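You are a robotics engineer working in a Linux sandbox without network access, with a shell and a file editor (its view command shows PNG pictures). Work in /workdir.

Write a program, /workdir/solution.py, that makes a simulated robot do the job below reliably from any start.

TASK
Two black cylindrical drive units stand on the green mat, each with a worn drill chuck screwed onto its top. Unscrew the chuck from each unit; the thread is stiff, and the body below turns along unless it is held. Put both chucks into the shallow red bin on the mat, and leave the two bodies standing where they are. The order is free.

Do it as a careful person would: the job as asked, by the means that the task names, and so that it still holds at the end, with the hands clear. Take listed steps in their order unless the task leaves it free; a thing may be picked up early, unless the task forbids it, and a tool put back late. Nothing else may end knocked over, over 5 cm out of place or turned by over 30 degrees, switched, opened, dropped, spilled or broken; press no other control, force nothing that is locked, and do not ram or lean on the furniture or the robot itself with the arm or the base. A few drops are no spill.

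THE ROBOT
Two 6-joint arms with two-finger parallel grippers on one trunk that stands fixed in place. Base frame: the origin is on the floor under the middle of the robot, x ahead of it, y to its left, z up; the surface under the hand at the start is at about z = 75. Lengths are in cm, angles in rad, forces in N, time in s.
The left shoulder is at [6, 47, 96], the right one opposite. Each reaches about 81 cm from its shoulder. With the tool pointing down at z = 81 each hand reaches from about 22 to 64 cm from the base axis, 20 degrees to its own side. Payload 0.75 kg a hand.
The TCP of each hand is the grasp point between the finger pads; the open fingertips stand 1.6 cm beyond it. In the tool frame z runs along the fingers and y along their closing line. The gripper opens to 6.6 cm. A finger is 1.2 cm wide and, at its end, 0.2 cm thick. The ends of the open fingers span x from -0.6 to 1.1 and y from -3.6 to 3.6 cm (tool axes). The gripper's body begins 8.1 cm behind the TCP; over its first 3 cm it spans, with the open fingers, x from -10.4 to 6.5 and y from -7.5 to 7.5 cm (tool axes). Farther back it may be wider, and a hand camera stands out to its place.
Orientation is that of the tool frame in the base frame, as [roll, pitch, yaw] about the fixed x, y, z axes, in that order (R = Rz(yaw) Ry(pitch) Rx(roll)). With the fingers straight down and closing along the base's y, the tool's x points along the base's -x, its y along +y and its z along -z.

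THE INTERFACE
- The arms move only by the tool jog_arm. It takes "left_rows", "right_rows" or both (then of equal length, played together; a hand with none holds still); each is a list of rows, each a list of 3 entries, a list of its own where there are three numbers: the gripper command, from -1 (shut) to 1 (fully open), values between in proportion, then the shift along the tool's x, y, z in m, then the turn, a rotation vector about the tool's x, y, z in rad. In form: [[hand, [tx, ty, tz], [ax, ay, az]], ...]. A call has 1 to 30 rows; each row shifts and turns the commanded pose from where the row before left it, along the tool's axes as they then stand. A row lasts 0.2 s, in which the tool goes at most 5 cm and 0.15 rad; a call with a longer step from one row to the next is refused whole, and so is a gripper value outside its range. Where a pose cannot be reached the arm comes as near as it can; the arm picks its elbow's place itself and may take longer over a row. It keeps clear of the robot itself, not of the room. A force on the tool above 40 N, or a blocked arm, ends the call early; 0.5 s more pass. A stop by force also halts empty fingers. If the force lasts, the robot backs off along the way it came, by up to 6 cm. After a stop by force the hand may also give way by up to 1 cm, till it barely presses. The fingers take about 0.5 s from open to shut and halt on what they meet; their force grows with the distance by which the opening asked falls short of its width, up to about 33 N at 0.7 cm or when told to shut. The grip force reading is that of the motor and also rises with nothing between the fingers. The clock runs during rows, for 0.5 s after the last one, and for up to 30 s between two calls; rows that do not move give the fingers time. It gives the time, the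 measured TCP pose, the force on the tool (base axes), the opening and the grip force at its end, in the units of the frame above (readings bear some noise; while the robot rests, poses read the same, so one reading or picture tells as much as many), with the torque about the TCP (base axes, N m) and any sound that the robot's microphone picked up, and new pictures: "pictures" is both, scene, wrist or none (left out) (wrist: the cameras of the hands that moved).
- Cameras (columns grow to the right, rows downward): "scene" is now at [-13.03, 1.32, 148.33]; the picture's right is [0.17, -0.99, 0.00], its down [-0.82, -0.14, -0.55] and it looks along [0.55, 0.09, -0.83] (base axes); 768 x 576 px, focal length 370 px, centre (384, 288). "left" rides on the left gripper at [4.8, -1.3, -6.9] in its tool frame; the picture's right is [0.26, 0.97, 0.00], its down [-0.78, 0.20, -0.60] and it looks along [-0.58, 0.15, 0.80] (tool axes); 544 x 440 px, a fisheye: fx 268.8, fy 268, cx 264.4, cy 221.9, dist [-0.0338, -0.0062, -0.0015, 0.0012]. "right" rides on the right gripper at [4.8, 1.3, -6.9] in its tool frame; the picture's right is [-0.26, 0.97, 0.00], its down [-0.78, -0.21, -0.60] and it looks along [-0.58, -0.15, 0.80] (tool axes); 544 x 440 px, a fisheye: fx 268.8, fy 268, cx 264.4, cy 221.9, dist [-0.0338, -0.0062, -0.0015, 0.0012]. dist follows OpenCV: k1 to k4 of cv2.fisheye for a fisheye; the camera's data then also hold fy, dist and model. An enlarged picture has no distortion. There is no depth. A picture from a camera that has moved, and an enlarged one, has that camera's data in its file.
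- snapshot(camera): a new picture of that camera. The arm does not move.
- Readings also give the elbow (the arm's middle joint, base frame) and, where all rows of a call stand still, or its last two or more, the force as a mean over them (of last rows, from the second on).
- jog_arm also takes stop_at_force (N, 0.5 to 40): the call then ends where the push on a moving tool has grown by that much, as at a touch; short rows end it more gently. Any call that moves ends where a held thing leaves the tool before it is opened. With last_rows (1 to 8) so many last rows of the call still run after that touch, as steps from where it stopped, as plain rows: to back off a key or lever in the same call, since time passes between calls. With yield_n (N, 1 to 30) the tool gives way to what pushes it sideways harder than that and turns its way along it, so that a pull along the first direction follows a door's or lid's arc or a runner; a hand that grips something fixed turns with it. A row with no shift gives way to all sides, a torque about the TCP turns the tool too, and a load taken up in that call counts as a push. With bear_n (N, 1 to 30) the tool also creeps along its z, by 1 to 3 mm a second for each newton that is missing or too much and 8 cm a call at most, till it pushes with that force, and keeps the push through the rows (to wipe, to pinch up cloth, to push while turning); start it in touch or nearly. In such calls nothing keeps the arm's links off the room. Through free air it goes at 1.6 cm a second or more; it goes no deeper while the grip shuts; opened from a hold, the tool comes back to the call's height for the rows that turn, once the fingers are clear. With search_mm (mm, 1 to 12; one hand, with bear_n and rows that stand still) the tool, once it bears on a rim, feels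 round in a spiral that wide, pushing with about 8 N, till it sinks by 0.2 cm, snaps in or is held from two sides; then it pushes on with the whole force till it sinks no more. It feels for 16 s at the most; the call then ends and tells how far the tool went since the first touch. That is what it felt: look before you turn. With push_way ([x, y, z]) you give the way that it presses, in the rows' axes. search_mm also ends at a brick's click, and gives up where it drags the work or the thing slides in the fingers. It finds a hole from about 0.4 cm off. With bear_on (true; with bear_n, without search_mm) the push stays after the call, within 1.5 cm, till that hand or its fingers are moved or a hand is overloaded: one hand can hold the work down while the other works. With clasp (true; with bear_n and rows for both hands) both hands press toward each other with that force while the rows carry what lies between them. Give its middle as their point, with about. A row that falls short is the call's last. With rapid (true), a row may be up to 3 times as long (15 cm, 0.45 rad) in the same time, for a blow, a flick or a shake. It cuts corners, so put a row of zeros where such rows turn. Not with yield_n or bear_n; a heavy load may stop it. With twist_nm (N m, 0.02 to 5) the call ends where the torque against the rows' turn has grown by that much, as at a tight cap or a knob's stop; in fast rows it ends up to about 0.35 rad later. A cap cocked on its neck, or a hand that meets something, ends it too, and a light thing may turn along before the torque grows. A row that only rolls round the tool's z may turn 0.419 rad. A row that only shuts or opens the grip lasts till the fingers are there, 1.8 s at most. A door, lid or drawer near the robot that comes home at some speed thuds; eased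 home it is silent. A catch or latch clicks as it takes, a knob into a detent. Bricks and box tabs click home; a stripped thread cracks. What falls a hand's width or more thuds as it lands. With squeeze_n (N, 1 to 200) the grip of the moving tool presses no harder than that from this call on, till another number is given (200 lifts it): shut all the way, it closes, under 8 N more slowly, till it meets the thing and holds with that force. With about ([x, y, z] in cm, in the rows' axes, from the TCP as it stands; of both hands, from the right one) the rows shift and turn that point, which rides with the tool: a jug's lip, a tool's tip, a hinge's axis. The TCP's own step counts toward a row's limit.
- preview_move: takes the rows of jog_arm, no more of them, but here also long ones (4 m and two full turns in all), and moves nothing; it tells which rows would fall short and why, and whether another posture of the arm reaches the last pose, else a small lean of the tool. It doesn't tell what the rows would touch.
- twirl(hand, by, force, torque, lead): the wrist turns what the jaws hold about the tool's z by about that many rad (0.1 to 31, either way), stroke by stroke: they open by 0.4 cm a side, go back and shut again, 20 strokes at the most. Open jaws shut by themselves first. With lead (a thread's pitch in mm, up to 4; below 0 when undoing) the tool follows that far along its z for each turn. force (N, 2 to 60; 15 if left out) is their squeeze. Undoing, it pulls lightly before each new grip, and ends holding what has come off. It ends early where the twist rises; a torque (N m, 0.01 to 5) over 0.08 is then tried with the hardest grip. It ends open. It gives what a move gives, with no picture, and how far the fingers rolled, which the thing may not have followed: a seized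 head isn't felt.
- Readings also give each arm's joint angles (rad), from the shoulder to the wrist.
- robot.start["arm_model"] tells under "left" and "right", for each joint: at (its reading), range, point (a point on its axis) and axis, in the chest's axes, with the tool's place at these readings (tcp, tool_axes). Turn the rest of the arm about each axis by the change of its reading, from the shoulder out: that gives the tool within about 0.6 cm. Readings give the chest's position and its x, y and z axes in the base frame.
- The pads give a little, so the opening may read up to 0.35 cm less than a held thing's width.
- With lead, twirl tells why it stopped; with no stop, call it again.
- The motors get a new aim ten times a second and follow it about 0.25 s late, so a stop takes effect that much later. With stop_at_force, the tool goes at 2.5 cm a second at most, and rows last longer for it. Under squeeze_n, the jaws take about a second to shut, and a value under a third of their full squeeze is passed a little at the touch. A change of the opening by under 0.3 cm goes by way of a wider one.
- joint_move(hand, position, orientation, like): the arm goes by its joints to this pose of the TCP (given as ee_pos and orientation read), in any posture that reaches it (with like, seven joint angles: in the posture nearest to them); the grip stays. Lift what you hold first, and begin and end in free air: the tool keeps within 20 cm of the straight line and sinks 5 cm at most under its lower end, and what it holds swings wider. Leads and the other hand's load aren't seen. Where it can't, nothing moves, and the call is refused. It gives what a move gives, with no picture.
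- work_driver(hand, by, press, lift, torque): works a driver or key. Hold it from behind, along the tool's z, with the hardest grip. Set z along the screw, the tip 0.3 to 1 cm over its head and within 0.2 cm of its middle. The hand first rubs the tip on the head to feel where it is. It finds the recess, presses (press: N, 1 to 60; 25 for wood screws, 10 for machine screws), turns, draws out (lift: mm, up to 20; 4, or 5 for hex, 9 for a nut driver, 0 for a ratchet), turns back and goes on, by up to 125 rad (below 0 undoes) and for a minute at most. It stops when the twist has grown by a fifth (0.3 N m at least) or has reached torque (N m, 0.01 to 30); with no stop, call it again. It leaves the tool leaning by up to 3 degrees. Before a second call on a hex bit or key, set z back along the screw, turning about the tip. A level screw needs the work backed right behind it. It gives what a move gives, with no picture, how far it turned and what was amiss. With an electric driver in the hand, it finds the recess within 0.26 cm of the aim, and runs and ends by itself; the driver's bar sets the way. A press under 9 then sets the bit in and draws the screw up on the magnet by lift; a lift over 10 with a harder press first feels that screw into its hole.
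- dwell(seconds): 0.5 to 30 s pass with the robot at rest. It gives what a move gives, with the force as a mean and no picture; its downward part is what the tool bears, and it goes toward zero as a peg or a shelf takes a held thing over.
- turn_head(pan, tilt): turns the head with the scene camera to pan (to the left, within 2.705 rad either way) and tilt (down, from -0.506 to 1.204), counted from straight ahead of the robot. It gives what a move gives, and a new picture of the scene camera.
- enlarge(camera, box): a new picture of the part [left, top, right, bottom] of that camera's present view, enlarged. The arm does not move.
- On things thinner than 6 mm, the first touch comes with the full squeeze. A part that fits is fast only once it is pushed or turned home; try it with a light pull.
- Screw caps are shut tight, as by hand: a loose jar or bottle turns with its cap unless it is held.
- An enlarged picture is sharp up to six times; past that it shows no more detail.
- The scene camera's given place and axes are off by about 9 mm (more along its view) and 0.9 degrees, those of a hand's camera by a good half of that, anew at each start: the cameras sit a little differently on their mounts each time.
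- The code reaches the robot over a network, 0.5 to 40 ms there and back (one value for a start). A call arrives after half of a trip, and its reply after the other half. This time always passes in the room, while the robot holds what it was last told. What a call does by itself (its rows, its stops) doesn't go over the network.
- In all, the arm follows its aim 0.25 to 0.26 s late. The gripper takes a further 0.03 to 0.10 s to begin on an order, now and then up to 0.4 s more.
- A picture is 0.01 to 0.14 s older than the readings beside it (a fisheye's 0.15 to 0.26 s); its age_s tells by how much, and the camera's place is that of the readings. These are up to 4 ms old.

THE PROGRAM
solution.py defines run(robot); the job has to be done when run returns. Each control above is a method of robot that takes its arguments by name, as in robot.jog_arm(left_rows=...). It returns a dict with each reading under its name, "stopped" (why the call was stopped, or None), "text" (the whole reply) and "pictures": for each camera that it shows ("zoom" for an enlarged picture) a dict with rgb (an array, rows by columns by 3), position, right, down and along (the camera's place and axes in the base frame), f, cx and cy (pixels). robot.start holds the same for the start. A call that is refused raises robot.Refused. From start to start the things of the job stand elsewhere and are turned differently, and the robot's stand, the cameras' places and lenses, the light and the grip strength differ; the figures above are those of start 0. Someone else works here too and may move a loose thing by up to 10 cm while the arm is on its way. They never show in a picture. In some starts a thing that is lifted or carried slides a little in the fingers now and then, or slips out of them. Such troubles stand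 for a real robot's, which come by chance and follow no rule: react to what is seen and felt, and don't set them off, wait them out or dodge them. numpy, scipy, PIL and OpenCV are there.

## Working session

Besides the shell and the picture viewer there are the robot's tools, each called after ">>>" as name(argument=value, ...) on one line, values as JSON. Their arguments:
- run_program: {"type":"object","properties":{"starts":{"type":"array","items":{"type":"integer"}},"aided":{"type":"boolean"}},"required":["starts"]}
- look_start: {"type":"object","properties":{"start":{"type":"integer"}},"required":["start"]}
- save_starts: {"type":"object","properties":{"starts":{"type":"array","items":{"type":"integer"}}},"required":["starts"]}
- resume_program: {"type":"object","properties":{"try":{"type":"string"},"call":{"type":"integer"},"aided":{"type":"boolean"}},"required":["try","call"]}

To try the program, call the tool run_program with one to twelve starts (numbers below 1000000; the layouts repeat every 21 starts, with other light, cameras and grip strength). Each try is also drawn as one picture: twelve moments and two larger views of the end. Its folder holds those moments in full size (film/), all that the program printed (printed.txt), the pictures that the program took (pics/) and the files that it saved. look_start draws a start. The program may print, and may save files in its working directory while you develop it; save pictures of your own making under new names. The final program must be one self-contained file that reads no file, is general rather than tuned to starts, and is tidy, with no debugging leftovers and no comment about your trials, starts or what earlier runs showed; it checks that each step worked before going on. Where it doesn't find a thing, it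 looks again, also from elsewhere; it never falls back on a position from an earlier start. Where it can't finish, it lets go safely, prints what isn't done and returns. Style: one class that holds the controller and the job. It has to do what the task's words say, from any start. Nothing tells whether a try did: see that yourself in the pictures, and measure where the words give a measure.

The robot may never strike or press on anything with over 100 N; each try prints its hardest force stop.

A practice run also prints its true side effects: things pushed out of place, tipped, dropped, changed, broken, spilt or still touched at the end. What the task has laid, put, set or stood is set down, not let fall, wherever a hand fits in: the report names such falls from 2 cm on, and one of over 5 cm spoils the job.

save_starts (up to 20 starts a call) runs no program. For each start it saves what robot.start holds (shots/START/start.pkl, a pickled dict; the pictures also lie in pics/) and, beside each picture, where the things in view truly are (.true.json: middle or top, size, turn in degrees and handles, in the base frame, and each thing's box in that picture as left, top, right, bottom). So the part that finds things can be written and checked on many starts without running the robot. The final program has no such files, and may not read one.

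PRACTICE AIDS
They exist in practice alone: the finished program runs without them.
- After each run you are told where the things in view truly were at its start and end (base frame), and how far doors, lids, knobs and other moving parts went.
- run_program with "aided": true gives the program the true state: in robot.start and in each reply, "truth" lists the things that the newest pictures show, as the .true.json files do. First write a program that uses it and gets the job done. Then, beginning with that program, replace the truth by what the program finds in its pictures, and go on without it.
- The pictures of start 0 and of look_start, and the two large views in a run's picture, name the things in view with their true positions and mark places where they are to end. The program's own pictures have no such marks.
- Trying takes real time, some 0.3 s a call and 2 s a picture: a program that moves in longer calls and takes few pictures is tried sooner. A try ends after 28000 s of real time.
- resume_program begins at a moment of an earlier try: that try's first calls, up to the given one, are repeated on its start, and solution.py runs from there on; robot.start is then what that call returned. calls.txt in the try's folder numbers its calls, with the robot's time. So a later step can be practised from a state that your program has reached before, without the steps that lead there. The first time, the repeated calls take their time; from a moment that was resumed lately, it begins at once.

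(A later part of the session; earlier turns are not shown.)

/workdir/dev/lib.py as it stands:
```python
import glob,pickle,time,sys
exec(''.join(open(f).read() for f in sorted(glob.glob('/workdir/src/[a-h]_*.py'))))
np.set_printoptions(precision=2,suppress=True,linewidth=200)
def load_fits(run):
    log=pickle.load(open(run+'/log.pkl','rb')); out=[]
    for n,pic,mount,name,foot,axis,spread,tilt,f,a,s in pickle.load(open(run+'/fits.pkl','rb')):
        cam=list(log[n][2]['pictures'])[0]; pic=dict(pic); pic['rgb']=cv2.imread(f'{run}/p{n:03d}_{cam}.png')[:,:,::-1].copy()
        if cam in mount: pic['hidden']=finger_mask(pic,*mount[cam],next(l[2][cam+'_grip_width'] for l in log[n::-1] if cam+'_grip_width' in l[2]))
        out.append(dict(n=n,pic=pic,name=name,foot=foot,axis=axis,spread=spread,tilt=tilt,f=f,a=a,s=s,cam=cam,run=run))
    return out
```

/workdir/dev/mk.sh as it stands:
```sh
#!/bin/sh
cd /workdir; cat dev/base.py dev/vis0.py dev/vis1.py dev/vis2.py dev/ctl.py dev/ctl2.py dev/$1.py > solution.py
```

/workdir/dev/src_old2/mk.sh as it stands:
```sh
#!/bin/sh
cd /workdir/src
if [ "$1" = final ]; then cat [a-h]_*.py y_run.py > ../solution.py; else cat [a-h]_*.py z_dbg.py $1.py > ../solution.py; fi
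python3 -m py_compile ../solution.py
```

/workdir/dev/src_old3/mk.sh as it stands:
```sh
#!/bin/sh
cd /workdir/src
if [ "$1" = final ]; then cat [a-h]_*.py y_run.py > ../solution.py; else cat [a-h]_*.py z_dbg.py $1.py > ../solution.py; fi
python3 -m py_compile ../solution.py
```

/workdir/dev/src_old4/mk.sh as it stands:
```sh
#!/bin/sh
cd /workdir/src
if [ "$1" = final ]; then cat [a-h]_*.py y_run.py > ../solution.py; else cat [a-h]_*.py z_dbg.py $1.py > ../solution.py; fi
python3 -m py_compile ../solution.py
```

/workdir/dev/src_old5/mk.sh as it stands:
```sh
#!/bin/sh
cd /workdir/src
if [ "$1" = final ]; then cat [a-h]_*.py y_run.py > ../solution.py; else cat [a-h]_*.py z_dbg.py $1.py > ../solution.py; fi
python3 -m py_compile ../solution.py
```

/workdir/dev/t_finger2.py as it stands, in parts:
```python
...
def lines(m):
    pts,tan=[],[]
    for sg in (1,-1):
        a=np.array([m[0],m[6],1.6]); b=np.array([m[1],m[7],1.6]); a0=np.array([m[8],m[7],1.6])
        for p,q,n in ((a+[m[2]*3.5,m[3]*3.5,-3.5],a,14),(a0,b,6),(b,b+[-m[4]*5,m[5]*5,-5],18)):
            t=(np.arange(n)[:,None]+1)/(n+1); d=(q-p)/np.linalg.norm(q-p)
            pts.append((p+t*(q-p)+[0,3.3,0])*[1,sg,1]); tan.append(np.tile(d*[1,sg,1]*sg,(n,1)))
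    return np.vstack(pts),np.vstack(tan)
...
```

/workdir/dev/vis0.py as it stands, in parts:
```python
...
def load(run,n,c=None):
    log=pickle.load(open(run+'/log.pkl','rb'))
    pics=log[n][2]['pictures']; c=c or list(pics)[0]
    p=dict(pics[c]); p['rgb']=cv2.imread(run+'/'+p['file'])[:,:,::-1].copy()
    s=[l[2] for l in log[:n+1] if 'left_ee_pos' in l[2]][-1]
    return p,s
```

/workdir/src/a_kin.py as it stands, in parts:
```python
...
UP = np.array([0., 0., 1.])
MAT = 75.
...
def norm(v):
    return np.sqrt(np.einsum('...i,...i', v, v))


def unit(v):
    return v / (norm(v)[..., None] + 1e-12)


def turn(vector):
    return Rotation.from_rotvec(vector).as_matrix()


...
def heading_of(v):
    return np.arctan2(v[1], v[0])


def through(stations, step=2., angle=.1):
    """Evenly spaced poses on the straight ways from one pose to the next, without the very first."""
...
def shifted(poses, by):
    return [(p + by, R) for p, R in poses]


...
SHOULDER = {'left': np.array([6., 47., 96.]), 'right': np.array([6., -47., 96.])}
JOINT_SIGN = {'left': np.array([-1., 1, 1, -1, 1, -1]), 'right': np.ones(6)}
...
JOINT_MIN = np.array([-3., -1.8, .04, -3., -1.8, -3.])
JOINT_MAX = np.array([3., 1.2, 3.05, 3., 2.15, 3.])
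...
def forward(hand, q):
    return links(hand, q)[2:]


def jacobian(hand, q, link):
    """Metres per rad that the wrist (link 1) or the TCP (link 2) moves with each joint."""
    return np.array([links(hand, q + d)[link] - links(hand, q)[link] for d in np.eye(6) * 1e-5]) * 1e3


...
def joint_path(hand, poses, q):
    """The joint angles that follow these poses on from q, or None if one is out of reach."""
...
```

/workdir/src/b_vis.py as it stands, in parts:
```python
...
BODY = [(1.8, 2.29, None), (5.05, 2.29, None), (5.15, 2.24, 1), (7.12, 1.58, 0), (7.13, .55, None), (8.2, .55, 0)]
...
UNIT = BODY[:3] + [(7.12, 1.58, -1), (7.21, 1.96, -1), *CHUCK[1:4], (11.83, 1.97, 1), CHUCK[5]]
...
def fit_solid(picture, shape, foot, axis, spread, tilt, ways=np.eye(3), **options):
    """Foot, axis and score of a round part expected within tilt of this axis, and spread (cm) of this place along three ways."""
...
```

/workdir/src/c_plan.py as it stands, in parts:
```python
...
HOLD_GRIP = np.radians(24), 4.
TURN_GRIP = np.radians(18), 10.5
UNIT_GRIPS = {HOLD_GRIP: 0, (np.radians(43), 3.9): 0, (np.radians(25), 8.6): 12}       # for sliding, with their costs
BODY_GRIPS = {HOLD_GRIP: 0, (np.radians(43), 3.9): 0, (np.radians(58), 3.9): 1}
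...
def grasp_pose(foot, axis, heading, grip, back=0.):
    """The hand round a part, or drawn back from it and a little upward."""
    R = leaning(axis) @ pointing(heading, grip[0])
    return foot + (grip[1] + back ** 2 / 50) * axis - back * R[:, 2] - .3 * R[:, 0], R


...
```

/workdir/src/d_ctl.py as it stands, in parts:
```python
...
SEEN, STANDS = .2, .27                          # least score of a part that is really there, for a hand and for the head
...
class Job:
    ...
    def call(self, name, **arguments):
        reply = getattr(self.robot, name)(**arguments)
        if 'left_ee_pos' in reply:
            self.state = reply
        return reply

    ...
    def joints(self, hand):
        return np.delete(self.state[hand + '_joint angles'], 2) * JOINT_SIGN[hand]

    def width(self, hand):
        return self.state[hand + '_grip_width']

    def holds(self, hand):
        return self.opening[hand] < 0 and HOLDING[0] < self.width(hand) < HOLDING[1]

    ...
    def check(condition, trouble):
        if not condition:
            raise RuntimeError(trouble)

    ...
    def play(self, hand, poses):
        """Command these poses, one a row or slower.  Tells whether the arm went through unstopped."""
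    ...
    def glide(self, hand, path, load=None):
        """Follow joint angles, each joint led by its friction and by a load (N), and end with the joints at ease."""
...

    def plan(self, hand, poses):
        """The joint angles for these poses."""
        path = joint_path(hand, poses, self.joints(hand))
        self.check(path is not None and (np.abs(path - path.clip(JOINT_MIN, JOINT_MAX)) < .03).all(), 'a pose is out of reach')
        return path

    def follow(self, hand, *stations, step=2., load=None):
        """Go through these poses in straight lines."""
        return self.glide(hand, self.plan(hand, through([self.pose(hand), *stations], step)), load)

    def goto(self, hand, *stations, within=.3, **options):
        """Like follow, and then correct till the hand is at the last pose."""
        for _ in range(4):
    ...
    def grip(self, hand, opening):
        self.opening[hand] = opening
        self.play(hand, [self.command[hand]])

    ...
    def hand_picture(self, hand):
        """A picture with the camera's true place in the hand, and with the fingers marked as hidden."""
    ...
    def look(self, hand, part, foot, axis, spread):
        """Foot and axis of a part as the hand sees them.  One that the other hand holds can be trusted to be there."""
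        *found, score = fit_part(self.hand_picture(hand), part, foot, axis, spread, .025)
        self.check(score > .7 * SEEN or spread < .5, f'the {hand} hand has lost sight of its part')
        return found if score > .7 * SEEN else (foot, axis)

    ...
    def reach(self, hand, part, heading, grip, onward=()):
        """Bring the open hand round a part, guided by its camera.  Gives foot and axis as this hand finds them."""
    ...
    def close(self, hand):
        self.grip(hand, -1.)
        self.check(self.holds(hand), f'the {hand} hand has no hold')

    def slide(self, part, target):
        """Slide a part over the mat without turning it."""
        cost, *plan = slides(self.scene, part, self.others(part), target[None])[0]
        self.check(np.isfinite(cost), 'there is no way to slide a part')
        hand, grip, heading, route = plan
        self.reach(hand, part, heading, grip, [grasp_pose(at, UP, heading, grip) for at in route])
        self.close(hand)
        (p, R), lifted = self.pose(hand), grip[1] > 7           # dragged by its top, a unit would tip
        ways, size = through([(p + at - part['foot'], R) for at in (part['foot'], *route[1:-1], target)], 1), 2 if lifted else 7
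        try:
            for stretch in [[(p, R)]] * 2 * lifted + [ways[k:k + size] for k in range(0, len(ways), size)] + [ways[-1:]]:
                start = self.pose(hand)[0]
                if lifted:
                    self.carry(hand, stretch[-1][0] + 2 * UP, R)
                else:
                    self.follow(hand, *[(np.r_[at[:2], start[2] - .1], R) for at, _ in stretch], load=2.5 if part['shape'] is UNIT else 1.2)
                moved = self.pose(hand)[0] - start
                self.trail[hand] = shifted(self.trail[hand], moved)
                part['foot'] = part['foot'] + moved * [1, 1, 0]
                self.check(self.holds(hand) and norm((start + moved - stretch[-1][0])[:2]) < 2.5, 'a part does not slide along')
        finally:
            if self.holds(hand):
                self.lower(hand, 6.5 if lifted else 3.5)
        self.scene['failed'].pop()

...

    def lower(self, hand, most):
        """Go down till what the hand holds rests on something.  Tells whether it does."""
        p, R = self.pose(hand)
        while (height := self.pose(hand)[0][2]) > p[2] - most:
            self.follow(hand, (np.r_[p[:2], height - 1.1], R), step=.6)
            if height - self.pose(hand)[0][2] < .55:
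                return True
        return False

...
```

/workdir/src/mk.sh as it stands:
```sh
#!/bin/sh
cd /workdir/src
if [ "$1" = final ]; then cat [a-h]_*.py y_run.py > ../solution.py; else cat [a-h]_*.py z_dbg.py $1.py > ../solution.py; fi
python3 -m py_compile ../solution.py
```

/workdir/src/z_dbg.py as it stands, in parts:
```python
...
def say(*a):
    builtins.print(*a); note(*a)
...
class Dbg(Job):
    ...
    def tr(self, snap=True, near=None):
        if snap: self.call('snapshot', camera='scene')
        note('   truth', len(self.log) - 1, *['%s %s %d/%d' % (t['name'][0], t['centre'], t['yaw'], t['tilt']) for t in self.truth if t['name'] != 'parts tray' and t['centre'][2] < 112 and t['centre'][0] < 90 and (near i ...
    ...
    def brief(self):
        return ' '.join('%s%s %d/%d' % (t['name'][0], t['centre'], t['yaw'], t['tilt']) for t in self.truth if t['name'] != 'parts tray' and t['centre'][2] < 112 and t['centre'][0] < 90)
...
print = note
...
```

```bash
cd /workdir; cat > dev/t_rows.py <<'EOF'
exec(open('/workdir/dev/lib.py').read())
run,hand,a,b=sys.argv[1],sys.argv[2],int(sys.argv[3]),int(sys.argv[4])
log=pickle.load(open(run+'/log.pkl','rb'))
pose=lambda r:(np.array(r[hand+'_ee_pos']),Rotation.from_euler('xyz',r[hand+'_orientation']).as_matrix())
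Q=lambda r:np.delete(r[hand+'_joint angles'],2)*JOINT_SIGN[hand]
cmd=pose(log[0][2]); last=log[0][2]
for n,(name,k,r) in enumerate(log[:b+1]):
    rows=[]
    if name=='joint_move' and k['hand']==hand: cmd=np.array(k['position']),Rotation.from_euler('xyz',k['orientation']).as_matrix()
    if name=='jog_arm' and hand+'_rows' in k:
        for _,t,w in k[hand+'_rows']:
            cmd=cmd[0]+cmd[1]@np.array(t)*100,cmd[1]@turn(w); rows.append(cmd)
        if r['stopped']: cmd=pose(r)
        if n>=a:
            q0=Q(last); P=joint_path(hand,rows,q0); print(n,'STOP' if r['stopped'] else '','dt %.1f'%(r['clock']-last['clock']),'moved',((Q(r)-q0)*1000).round().astype(int),'tau',(-jacobian(hand,Q(r),1)@r[hand+'_ft_force'])[:3].round(1),'dz %.1f'%(pose(r)[0][2]-pose(last)[0][2]))
            print('     cmd-q0 sh',((P-q0)[:,1]*1000).round().astype(int),'el',((P-q0)[:,2]*1000).round().astype(int))
    if hand+'_ee_pos' in r: last=r
EOF
python3 dev/t_rows.py runs/027_start31 left 209 218; grep -A30 "REACH 230" runs/027_start42/log.txt | grep -n closed;  python3 dev/t_rows.py runs/027_start42 left 241 249
```

```text
209  dt 1.3 moved [  4   0   0 -14   7  15] tau [ 0.3 -0.5  1.3] dz 0.1
     cmd-q0 sh [ -9  -9  -9 -24] el [-13 -13 -13  -4]
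210  dt 1.4 moved [  1   7  -1  39 -10 -42] tau [ 0.1  1.2 -1.2] dz -0.7
     cmd-q0 sh [  1   1   1 -14] el [-20 -20 -20 -11]
211  dt 1.3 moved [  0   0   0 -49   5  53] tau [ 1.1 -2.4  0.8] dz 0.4
     cmd-q0 sh [-34 -34 -34 -30] el [-15 -15 -15  -6]
212  dt 1.4 moved [  0  -1   1   7  -2 -13] tau [-0.6  0.1  0.4] dz -0.1
     cmd-q0 sh [-30] el [-6]
213 STOP dt 1.1 moved [-1  0  2 -6  2  6] tau [ 0.7 -0.2 -0.2] dz 0.1
     cmd-q0 sh [ -79 -122 -122 -122  -96] el [ -3 -11 -11 -11 -19]
214  dt 1.4 moved [  1  -9   0  75  -3 -79] tau [-0.1 -2.3 -0. ] dz 0.0
     cmd-q0 sh [  0   0   0 -19] el [ 8  8  8 -1]
215  dt 1.3 moved [ -1  -4  -2  25   3 -28] tau [-0.5 -5.3 -3.1] dz 0.1
     cmd-q0 sh [-73 -73 -73 -47] el [-1 -1 -1 -8]
216  dt 1.3 moved [  5   0  11 -44  -5  44] tau [-0.6 -5.3 -0.3] dz -0.1
     cmd-q0 sh [-43 -43 -43 -28] el [19 19 19  9]
217 STOP dt 1.0 moved [ 0 -1  1 -8  0 10] tau [ 0.4 -0.3 -0.2] dz -0.0
     cmd-q0 sh [-81 -81 -81 -55] el [-2 -2 -2 -7]
218  dt 1.5 moved [-16  -4   7   3 -25  -5] tau [-0.6 -3.9 -0.3] dz -0.0
     cmd-q0 sh [  1   1   1 -17] el [27 27 27 18]
13:  closed left 3.81
241  dt 1.5 moved [ 0  0 -2  9  0 -4] tau [ 0.5  0.5 -0.9] dz -0.0
     cmd-q0 sh [-27] el [1]
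242 STOP dt 1.1 moved [  0   0   6 -18   6   7] tau [ 0.1  0.  -0.7] dz 0.0
     cmd-q0 sh [ -79 -124 -124 -124  -98] el [ 9  0  0  0 -3]
243  dt 1.3 moved [ -3  -9   1  42 -13 -33] tau [ 0.6 -3.   1.8] dz 0.0
     cmd-q0 sh [  0   0   0 -20] el [10 10 10  1]
244 STOP dt 1.1 moved [ 0 -5  4  9  2 -9] tau [ 0.   0.6 -0.2] dz -0.0
     cmd-q0 sh [-72 -72 -72 -46] el [  0   0   0 -14]
245  dt 1.3 moved [ 1  0  3 -5  4  2] tau [-0.5 -3.8  1. ] dz 0.0
     cmd-q0 sh [  1   1   1 -22] el [ 3  3  3 -6]
246  dt 1.3 moved [-17   0 -52  29 -21 -58] tau [ 0.3 -3.8 -1.9] dz 1.7
     cmd-q0 sh [-38 -38 -38 -19] el [-88 -88 -88 -79]
247  dt 1.4 moved [  2  -2  -5  14   1 -15] tau [ 0.1 -5.4 -3.9] dz 0.1
     cmd-q0 sh [-57 -57 -57 -31] el [-27 -27 -27 -25]
248  dt 1.3 moved [-35   0  33 -45 -22  36] tau [ 0.6 -2.6 -1.6] dz -0.9
     cmd-q0 sh [-29 -29 -29 -14] el [28 28 28 19]
249  dt 1.5 moved [-28  -2 -21  19 -21 -29] tau [-0.1 -3.8 -2.9] dz 0.6
     cmd-q0 sh [-49 -49 -49 -23] el [-44 -44 -44 -35]
```

```bash
cd /workdir; cat > src/x5.py <<'EOF'
def experiment(x):
    h='left'; x.opening[h]=-1.
    def nudge(dq,n=3):
        q=joint_path(h,[x.command[h]],x.joints(h))[0]; q0=x.joints(h)
        ok=x.play(h,[forward(h,q+np.array(dq)*s/1000) for s in np.linspace(0,1,n+1)[1:]]); q=x.joints(h); F=np.array(x.state[h+'_ft_force'])
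        say(dq[1:3],'' if ok else 'STOP','moved',((q-q0)*1000).round().astype(int)[:5],'tau',(-jacobian(h,q,1)@F)[:3].round(1),'F %.0f'%norm(F),'z %.1f'%x.pose(h)[0][2],'Mw',x.state[h+'_wrist_torque'])
    nudge([0,-20,-20,0,0,0])
    for k in range(9): nudge([0,-10,-2,0,0,0])
    x.tr(); say(x.brief())
    for k in range(9): nudge([0,10,0,0,0,0])
    x.tr(); say(x.brief())
EOF
src/mk.sh x5
```

```text
(no output)
```

>>> resume_program(try="runs/027_start31", call=212, aided=true)

```text
start 31: the program ran to its end; ended at 437 s after 21 calls; force stops 1, the hardest at 40 N; side effects: drive/cap is still touched; picture: runs/028_start31/film.png
truly, at the start (base frame, cm): drive unit middle [63.4, 6.4, 78.6], turned -146.0 degrees; keyless chuck middle [63.4, 6.4, 85.5], turned -146.0 degrees; parts bin middle [41.6, -1.4, 77.2], turned 49.0 degrees; drive unit middle [50.0, -18.6, 78.6], turned 83.0 degrees; keyless chuck middle [50.0, -18.6, 85.5], turned 83.0 degrees
truly, at the end (base frame, cm): drive unit middle [63.8, 6.2, 78.6], turned -146.0 degrees; keyless chuck middle [63.8, 6.2, 85.5], turned -146.0 degrees; parts bin middle [41.6, -1.4, 77.2], turned 49.0 degrees; drive unit middle [51.7, -18.4, 78.6], turned 82.0 degrees; keyless chuck middle [45.4, 2.2, 77.4], turned -89.0 degrees; parts tray middle [95.0, -10.0, 83.0], turned 90.0 degrees
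[-20, -20]  moved [-1 -1 -2  4 -5] tau [-0.8 -0.9 -1.2] F 6 z 83.6 Mw [0.01, 0.0, -0.18]
[-10, -2]  moved [ 0  0 -3 10  0] tau [ 0.1 -5.7 -3. ] F 11 z 83.7 Mw [0.0, -0.05, 0.15]
[-10, -2]  moved [ 0  0 -4 -5  0] tau [ 0.4 -7.4 -3. ] F 14 z 83.8 Mw [0.15, -0.1, 0.19]
[-10, -2]  moved [ 0 -2 -3  4  0] tau [-0.1 -7.1 -3.6] F 13 z 84.0 Mw [-0.12, 0.02, -0.02]
[-10, -2]  moved [ 0  0 -2  0  0] tau [ 0.3 -9.  -4.1] F 17 z 84.2 Mw [-0.02, -0.03, 0.15]
[-10, -2]  moved [ 0 -2  0 -7  0] tau [  0.1 -12.   -3.5] F 28 z 84.3 Mw [-0.01, 0.03, 0.01]
[-10, -2]  moved [ 0  0 -2 -2  1] tau [  0.4 -14.1  -3.7] F 35 z 84.5 Mw [0.01, -0.06, 0.23]
[-10, -2]  moved [ 0 -2 -3  2  0] tau [  0.7 -13.6  -3.8] F 33 z 84.7 Mw [0.22, -0.11, 0.23]
[-10, -2] STOP moved [ 0  0 -2 -2  0] tau [-0.1 -0.9  0.3] F 6 z 84.7 Mw [-0.18, 0.07, -0.12]
[-10, -2]  moved [ 0  0  2 21  0] tau [-0.1 -2.1 -0.3] F 7 z 84.5 Mw [0.09, -0.02, 0.0]
d[63.8, 6.1, 79.7] -147/2 k[63.6, 6.1, 86.6] -147/2 p[41.6, -1.4, 77.2] 49/0 d[51.7, -18.4, 78.6] 82/0 k[45.4, 2.2, 77.4] -89/90
[10, 0]  moved [  0   0   0 -12   0] tau [ 0.3 -0.4 -1.4] F 9 z 84.6 Mw [0.08, -0.05, 0.23]
[10, 0]  moved [0 7 0 8 0] tau [-0.   1.4 -0.6] F 10 z 84.1 Mw [0.08, -0.06, -0.06]
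[10, 0]  moved [ 0  9  0 -8  0] tau [-0.4  1.9 -0.4] F 10 z 83.5 Mw [0.15, -0.02, -0.02]
[10, 0]  moved [ 0  4 -2 -9  0] tau [-0.3  3.2 -0. ] F 14 z 83.5 Mw [0.15, 0.06, 0.03]
[10, 0]  moved [ 1  0 -2  5  0] tau [-0.1  4.9  0.2] F 19 z 83.5 Mw [0.06, 0.06, -0.14]
[10, 0]  moved [ 0  3 -5  0 -1] tau [-0.   4.9 -0. ] F 21 z 83.4 Mw [-0.16, 0.04, 0.04]
[10, 0]  moved [ 0  4 -5  0  1] tau [-0.8  6.9  1. ] F 23 z 83.4 Mw [-0.03, 0.04, 0.18]
[10, 0]  moved [ 0  1  0 -3  0] tau [-0.3  8.   1.9] F 22 z 83.4 Mw [0.0, 0.14, 0.1]
[10, 0]  moved [  2   2  -2 -18   2] tau [-0.6  8.8  2.9] F 20 z 83.3 Mw [0.25, -0.05, 0.2]
d[63.8, 6.2, 78.6] -146/0 k[63.8, 6.2, 85.5] -146/0 p[41.6, -1.4, 77.2] 49/0 d[51.7, -18.4, 78.6] 82/0 k[45.4, 2.2, 77.4] -89/90
```

```bash
cd /workdir; cat > src/x5.py <<'EOF'
def experiment(x):
    h='left'; x.opening[h]=-1.
    def me():
        x.call('snapshot',camera='scene'); t=min((t for t in x.truth if t['name']=='drive unit'),key=lambda t:abs(t['centre'][1]-8)); return np.r_[t['centre'][:2],MAT],t['tilt']
    p,R=x.pose(h); head=heading_of(R[:,2]); off=p+.3*R[:,0]-8.6*UP-me()[0]
    x.grip(h,1.); x.hand_picture(h)
    inward=unit((SHOULDER[h]-p)*[1,1,0])
    for pitch,height,deep in ((25,8.6,0),(25,8.6,1.5),(25,8.3,2.2),(45,8.6,0),(45,8.6,1.2)):
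        foot=me()[0]+off; P,Q=grasp_pose(foot,UP,head,(np.radians(pitch),height)); P=P+deep*Q[:,2]
        x.goto(h,(P,Q),step=1,within=.4); x.grip(h,-1.); out=[]
        for way in (inward,inward,inward,-inward,-inward,-inward):
            s=x.pose(h)[0]; ok=x.follow(h,(s+3*way-.1*UP,Q),step=1,load=3.5); f,tilt=me(); out.append('%.0f/%.1f%s'%(tilt,x.pose(h)[0][2],'' if ok else '!'))
            if len(out)==3:
                pic=x.hand_picture(h); at=x.pose(h)[0]-deep*Q[:,2]+.3*Q[:,0]-height*UP
                f,a,sc=fit_solid(pic,UNIT,at,UP,.5,.2); out.append('cam %.0f s%.2f'%(np.degrees(np.arccos(a[2])),sc))
        say(pitch,height,deep,'w',x.width(h),*out)
        x.lower(h,2); x.glide(h,[x.joints(h)],0.); x.grip(h,1.)
EOF
src/mk.sh x5
```

```text
(no output)
```

>>> resume_program(try="runs/027_start31", call=212, aided=true)

```text
start 31: the program ran to its end; ended at 525 s after 102 calls; force stops 0; side effects: none; picture: runs/029_start31/film.png
truly, at the start (base frame, cm): drive unit middle [63.4, 6.4, 78.6], turned -146.0 degrees; keyless chuck middle [63.4, 6.4, 85.5], turned -146.0 degrees; parts bin middle [41.6, -1.4, 77.2], turned 49.0 degrees; drive unit middle [50.0, -18.6, 78.6], turned 83.0 degrees; keyless chuck middle [50.0, -18.6, 85.5], turned 83.0 degrees
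truly, at the end (base frame, cm): drive unit middle [62.2, 5.3, 78.6], turned -156.0 degrees; keyless chuck middle [62.2, 5.3, 85.5], turned -154.0 degrees; parts bin middle [41.6, -1.4, 77.2], turned 49.0 degrees; drive unit middle [51.7, -18.4, 78.6], turned 82.0 degrees; keyless chuck middle [45.4, 2.2, 77.4], turned -89.0 degrees; parts tray middle [95.0, -10.0, 83.0], turned 90.0 degrees
25 8.6 0 w 3.8 2/83.4 2/83.3 3/83.4 cam 2 s0.38 3/83.4 4/83.5 5/83.7
25 8.6 1.5 w 3.48 3/82.8 2/82.7 4/82.8 cam 2 s0.39 3/82.8 16/83.0 17/83.2
25 8.3 2.2 w 3.38 2/82.1 2/82.1 1/82.0 cam 3 s0.40 2/82.3 2/82.0 2/82.1
45 8.6 0 w 3.89 1/82.9 1/82.9 2/83.4 cam 6 s0.49 0/82.8 1/83.0 1/83.0
45 8.6 1.2 w 3.63 3/82.7 22/83.2 21/83.1 cam 20 s0.46 4/82.7 5/82.8 4/82.7
```

```bash
cd /workdir; python3 - <<'EOF'
p='src/d_ctl.py'; s=open(p).read()
def rep(a,b):
    global s
    assert s.count(a)==1,(s.count(a),a); s=s.replace(a,b)
a=s.index("        self.reach(hand, part, heading, grip, [grasp_pose(at, UP, heading, grip) for at in route])"); b=s.index("    def lower(self")
s=s[:a]+'''        _, upright = self.reach(hand, part, heading, grip, [grasp_pose(at, UP, heading, grip) for at in route])
        self.close(hand)
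        p, R = self.pose(hand)
        load = 1.2 if part['shape'] is BODY else 3.5 if grip == HIGH_GRIP else 2.5
        ways = through([(p + at - part['foot'], R) for at in (part['foot'], *route[1:-1], target)], 1)
        for stretch in [ways[k:k + 7] for k in range(0, len(ways), 7)] + [ways[-1:]]:
            start = self.pose(hand)[0]
            self.follow(hand, *[(np.r_[at[:2], start[2] - .1], R) for at, _ in stretch], load=load)
            short = norm((self.pose(hand)[0] - stretch[-1][0])[:2])
            if grip == HIGH_GRIP:
                self.stand_up(hand, upright)
            moved = self.pose(hand)[0] - start
            self.trail[hand] = shifted(self.trail[hand], moved)
            part['foot'] = part['foot'] + moved * [1, 1, 0]
            self.check(self.holds(hand) and short < 2.5, 'a part does not slide along')
        self.lower(hand, 3.5)
        self.scene['failed'].pop()

    def stand_up(self, hand, upright):
        """Dragged by its top, a unit may tip in the fingers.  If it has, go back over its base."""
        for _ in range(3):
            p, R = self.pose(hand)
            foot = p + .3 * R[:, 0] - HIGH_GRIP[1] * upright
            _, axis, score = fit_solid(self.hand_picture(hand), UNIT, foot, upright, .5, .22)
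            if score < SEEN or norm(axis - upright) < .17:
                return
            self.follow(hand, (p - HIGH_GRIP[1] * (axis - upright) * [1, 1, 0] - .3 * UP, R), step=.7, load=0.)

'''+s[b:]
rep('''    def plan(self, hand, poses):
        """The joint angles for these poses."""
        path = joint_path(hand, poses, self.joints(hand))
        self.check(path is not None and (np.abs(path - path.clip(JOINT_MIN, JOINT_MAX)) < .03).all(), 'a pose is out of reach')
        return path

    def follow(self, hand, *stations, step=2., load=None):
        """Go through these poses in straight lines."""
        return self.glide(hand, self.plan(hand, through([self.pose(hand), *stations], step)), load)
''','''    def follow(self, hand, *stations, step=2., load=None):
        """Go through these poses in straight lines."""
        path = joint_path(hand, through([self.pose(hand), *stations], step), self.joints(hand))
        self.check(path is not None and (np.abs(path - path.clip(JOINT_MIN, JOINT_MAX)) < .03).all(), 'a pose is out of reach')
        return self.glide(hand, path, load)
''')
open(p,'w').write(s)
p='src/c_plan.py'; s=open(p).read()
rep("""UNIT_GRIPS = {HOLD_GRIP: 0, (np.radians(43), 3.9): 0, (np.radians(25), 8.6): 12}        # for sliding, with their costs""",
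"""HIGH_GRIP = np.radians(25), 8.6
UNIT_GRIPS = {HOLD_GRIP: 0, (np.radians(43), 3.9): 0, HIGH_GRIP: 8}         # for sliding, with their costs""")
open(p,'w').write(s)
EOF
cat > src/x5.py <<'EOF'
def experiment(x):
    h='left'; x.opening[h]=-1.
    def me():
        x.call('snapshot',camera='scene'); t=min((t for t in x.truth if t['name']=='drive unit'),key=lambda t:abs(t['centre'][1]-8)); return np.r_[t['centre'][:2],MAT],t['tilt']
    p,R=x.pose(h); x.grip(h,1.); _,up=x.look(h,dict(shape=UNIT),p+.3*R[:,0]-8.6*UP,unit(np.array([-.04,-.05,1])),.6); x.grip(h,-1.)
    inward=unit((SHOULDER[h]-p)*[1,1,0]); say(up)
    for k in range(14):
        goal=p+inward*(4,8,4,0)[k%4]; s=x.pose(h)[0]
        ok=x.follow(h,(np.r_[goal[:2],s[2]-(.1,.5,.8)[k%3]],R),step=.7,load=(3.5,1,0)[k%3]); t0=me()[1]; n=len(x.fits); x.stand_up(h,up)
        say(k,ok,'lean',t0,'->',me()[1] if len(x.fits)>n+1 else '','cam',['%.0f s%.2f'%(np.degrees(norm(f[9]-up)),f[10]) for f in x.fits[n:]],'z %.1f'%x.pose(h)[0][2],x.width(h))
    x.lower(h,2); x.glide(h,[x.joints(h)],0.); x.grip(h,1.)
EOF
src/mk.sh x5
```

```text
Traceback (most recent call last):
  File "<stdin>", line 52, in <module>
  File "<stdin>", line 4, in rep
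AssertionError: (0, 'UNIT_GRIPS = {HOLD_GRIP: 0, (np.radians(43), 3.9): 0, (np.radians(25), 8.6): 12}        # for sliding, with their costs')
```

>>> resume_program(try="runs/027_start31", call=212, aided=true)

```text
start 31: the program ran to its end; ended at 421 s after 5 calls; force stops 0; side effects: drive/cap is still touched; picture: runs/030_start31/film.png
truly, at the start (base frame, cm): drive unit middle [63.4, 6.4, 78.6], turned -146.0 degrees; keyless chuck middle [63.4, 6.4, 85.5], turned -146.0 degrees; parts bin middle [41.6, -1.4, 77.2], turned 49.0 degrees; drive unit middle [50.0, -18.6, 78.6], turned 83.0 degrees; keyless chuck middle [50.0, -18.6, 85.5], turned 83.0 degrees
truly, at the end (base frame, cm): drive unit middle [60.1, 8.3, 78.7], turned -146.0 degrees; keyless chuck middle [60.0, 8.3, 85.6], turned -146.0 degrees; parts bin middle [41.6, -1.4, 77.2], turned 49.0 degrees; drive unit middle [51.7, -18.4, 78.6], turned 82.0 degrees; keyless chuck middle [45.4, 2.2, 77.4], turned -89.0 degrees; parts tray middle [95.0, -10.0, 83.0], turned 90.0 degrees
[-0.04 -0.08  1.  ]
line 1433, in experiment
    ok=x.follow(h,(np.r_[goal[:2],s[2]-(.1,.5,.8)[k%3]],R),step=.7,load=(3.5,1,0)[k%3]); t0=me()[1]; n=len(x.fits); x.stand_up(h,up)
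                                                                                                                    ~~~~~~~~~~^^^^^^
  File "solution.py", line 1142, in stand_up
    foot = p + .3 * R[:, 0] - HIGH_GRIP[1] * upright
                              ^^^^^^^^^
NameError: name 'HIGH_GRIP' is not defined. Did you mean: 'HOLD_GRIP'?
```

```bash
cd /workdir; python3 - <<'EOF'
import re
p='src/c_plan.py'; s=open(p).read()
s,n=re.subn(r"UNIT_GRIPS = .*\n","HIGH_GRIP = np.radians(25), 8.6\nUNIT_GRIPS = {HOLD_GRIP: 0, (np.radians(43), 3.9): 0, HIGH_GRIP: 8}         # for sliding, with their costs\n",s); print(n)
open(p,'w').write(s)
EOF
src/mk.sh x5; grep -n "HIGH_GRIP" solution.py | head -3
```

```text
1
510:HIGH_GRIP = np.radians(25), 8.6
511:UNIT_GRIPS = {HOLD_GRIP: 0, (np.radians(43), 3.9): 0, HIGH_GRIP: 8}         # for sliding, with their costs
1124:        load = 1.2 if part['shape'] is BODY else 3.5 if grip == HIGH_GRIP else 2.5
```

>>> resume_program(try="runs/027_start31", call=212, aided=true)

```text
start 31: the program ran to its end; ended at 493 s after 66 calls; force stops 0; side effects: drive was pushed out of place; picture: runs/031_start31/film.png
truly, at the start (base frame, cm): drive unit middle [63.4, 6.4, 78.6], turned -146.0 degrees; keyless chuck middle [63.4, 6.4, 85.5], turned -146.0 degrees; parts bin middle [41.6, -1.4, 77.2], turned 49.0 degrees; drive unit middle [50.0, -18.6, 78.6], turned 83.0 degrees; keyless chuck middle [50.0, -18.6, 85.5], turned 83.0 degrees
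truly, at the end (base frame, cm): drive unit middle [59.2, 10.4, 78.6], turned -153.0 degrees; keyless chuck middle [59.2, 10.4, 85.5], turned -153.0 degrees; parts bin middle [41.6, -1.4, 77.2], turned 49.0 degrees; drive unit middle [51.7, -18.4, 78.6], turned 82.0 degrees; keyless chuck middle [45.4, 2.2, 77.4], turned -89.0 degrees; parts tray middle [95.0, -10.0, 83.0], turned 90.0 degrees
[-0.04 -0.08  1.  ]
0 True lean 1 ->  cam ['1 s0.42'] z 83.4 3.85
1 True lean 29 -> 2 cam ['29 s0.53', '2 s0.40'] z 83.5 3.82
2 True lean 2 ->  cam ['3 s0.41'] z 83.5 3.82
3 True lean 2 ->  cam ['2 s0.45'] z 83.7 3.82
4 True lean 24 -> 2 cam ['25 s0.51', '3 s0.47'] z 83.6 3.79
5 True lean 58 ->  cam ['12 s0.10'] z 82.4 3.71
6 True lean 29 -> 3 cam ['29 s0.49', '4 s0.36'] z 84.3 3.54
7 True lean 5 ->  cam ['6 s0.42'] z 84.4 3.54
8 True lean 32 -> 5 cam ['32 s0.49', '5 s0.38'] z 84.4 3.52
9 True lean 32 -> 4 cam ['32 s0.47', '6 s0.41'] z 84.3 3.46
10 True lean 6 ->  cam ['8 s0.43'] z 84.3 3.46
11 True lean 8 ->  cam ['3 s0.27'] z 84.4 3.46
12 True lean 0 ->  cam ['2 s0.31'] z 84.1 3.45
13 True lean 23 -> 2 cam ['24 s0.45', '3 s0.32'] z 84.2 3.41
```

```bash
cd /workdir; python3 - <<'EOF'
p='src/d_ctl.py'; s=open(p).read()
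a=s.index("            p, R = self.pose(hand)\n            foot = p + .3 * R[:, 0] - HIGH_GRIP[1] * upright"); b=s.index("    def lower(self")
s=s[:a]+'''            picture, (p, R) = self.hand_picture(hand), self.pose(hand)
            guesses = [turn(lean * R[:, 1]) @ upright for lean in (0, .75, -.75)]
            fits = (fit_solid(picture, UNIT, p + .3 * R[:, 0] - HIGH_GRIP[1] * axis, axis, .5, .22) for axis in guesses)
            lean = next((axis for _, axis, score in fits if score > SEEN), upright) - upright
            if norm(lean) < .17:
                return
            self.follow(hand, (p - HIGH_GRIP[1] * lean - .3 * UP, R), step=.7, load=0.)

'''+s[b:]
open(p,'w').write(s)
EOF
grep "truth" runs/026_start43/log.txt | tail -1; ls runs/026_start43/film; for r in runs/02[67]*; do grep "truth" $r/log.txt | tail -1 | grep -o "k \[[^]]*\] [-0-9]*/[0-9]*" | tr '\n' ' '; echo; done
```

```text
   truth 430 d [52.3, -17.1, 78.6] -89/0 k [34.5, -1.7, 77.4] 52/90 p [34.1, 3.6, 77.2] 86/0 d [62.2, -5.8, 78.6] 40/0 k [34.9, 10.2, 78.7] 155/60
00_0s.png
01_46s.png
02_93s.png
03_138s.png
04_194s.png
05_298s.png
06_380s.png
07_520s.png
08_611s.png
09_703s.png
10_791s.png
11_849s.png
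k [59.8, 5.4, 85.5] -160/0 k [44.3, 12.1, 77.4] -63/90 
k [34.5, -1.7, 77.4] 52/90 k [34.9, 10.2, 78.7] 155/60 
k [43.1, 8.4, 77.4] 78/90 k [41.8, 18.4, 77.4] 127/90 
k [39.8, -2.1, 77.4] -6/90 k [42.7, 7.3, 77.4] 160/90 
k [36.7, 27.8, 77.5] -153/90 k [44.0, 24.4, 77.4] 135/90 
k [40.4, -5.3, 77.4] 20/90 k [30.3, -4.8, 77.4] 48/90 
k [42.9, -0.7, 77.3] -144/90 k [38.5, -4.5, 77.3] 35/90 
k [39.2, -7.4, 77.3] 162/90 k [45.0, 2.4, 77.4] -108/90 
k [35.4, -10.6, 77.5] 33/90 k [37.9, -17.2, 77.5] -161/90 
k [40.0, 9.4, 77.5] -15/90 k [48.0, 6.8, 77.4] -105/90 
k [39.0, -4.7, 77.4] -17/90 k [45.5, 3.3, 77.3] -99/90 
k [39.2, -7.1, 77.4] -156/90 k [38.2, -14.5, 77.5] -161/90 
k [36.6, 3.4, 77.5] 137/90 k [44.4, 12.1, 77.4] -61/90 
k [42.3, 8.6, 77.4] 75/90 k [42.1, 18.4, 77.4] 127/90 
k [40.0, -5.2, 77.3] -7/90 k [45.9, 2.7, 77.4] -106/90 
```

View /workdir/runs/026_start43/film.png

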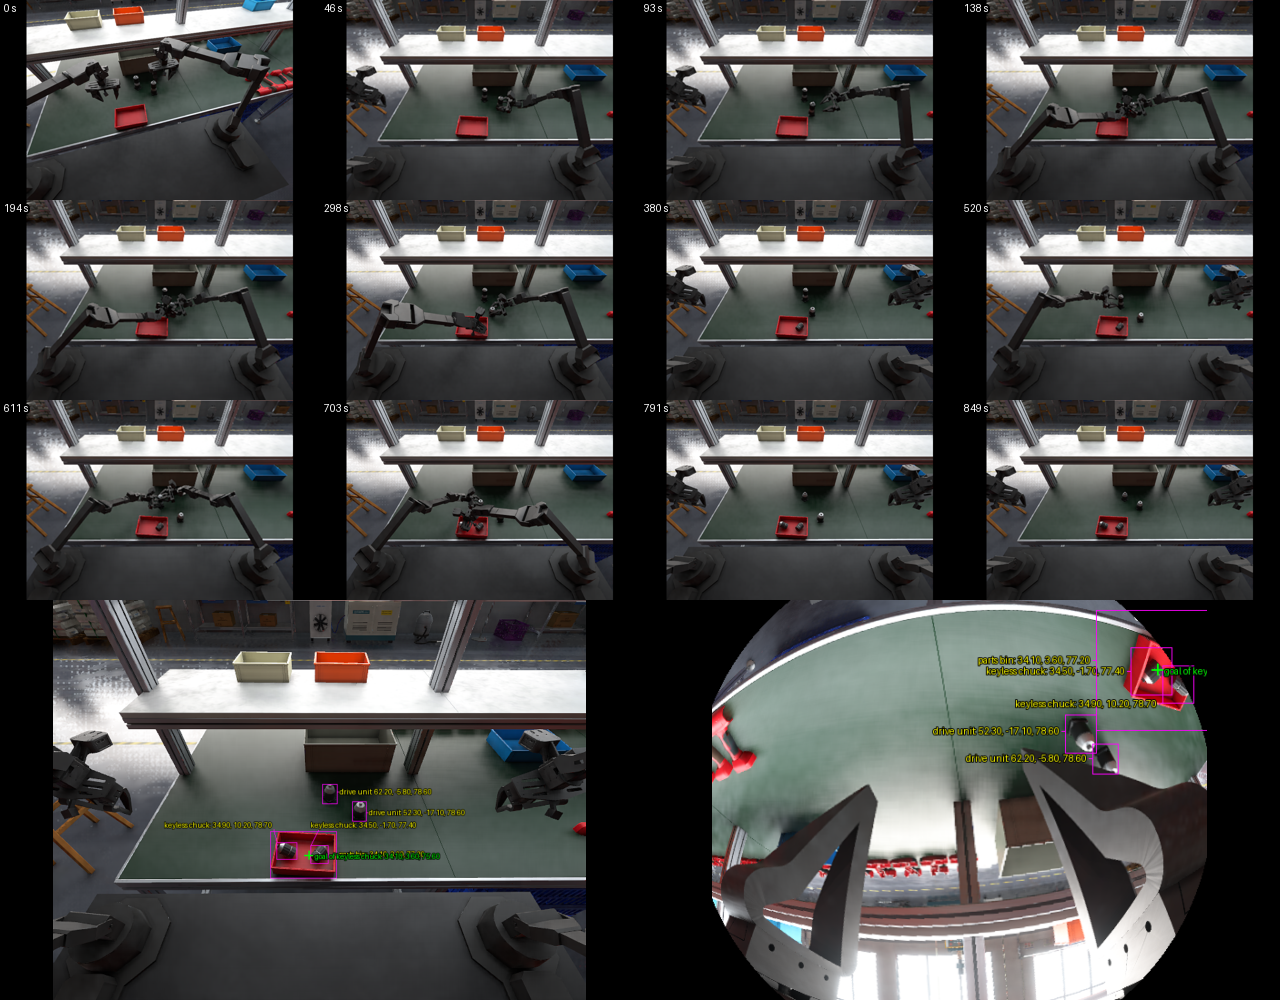

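```bash
cd /workdir; src/mk.sh x3
```

```text
(no output)
```

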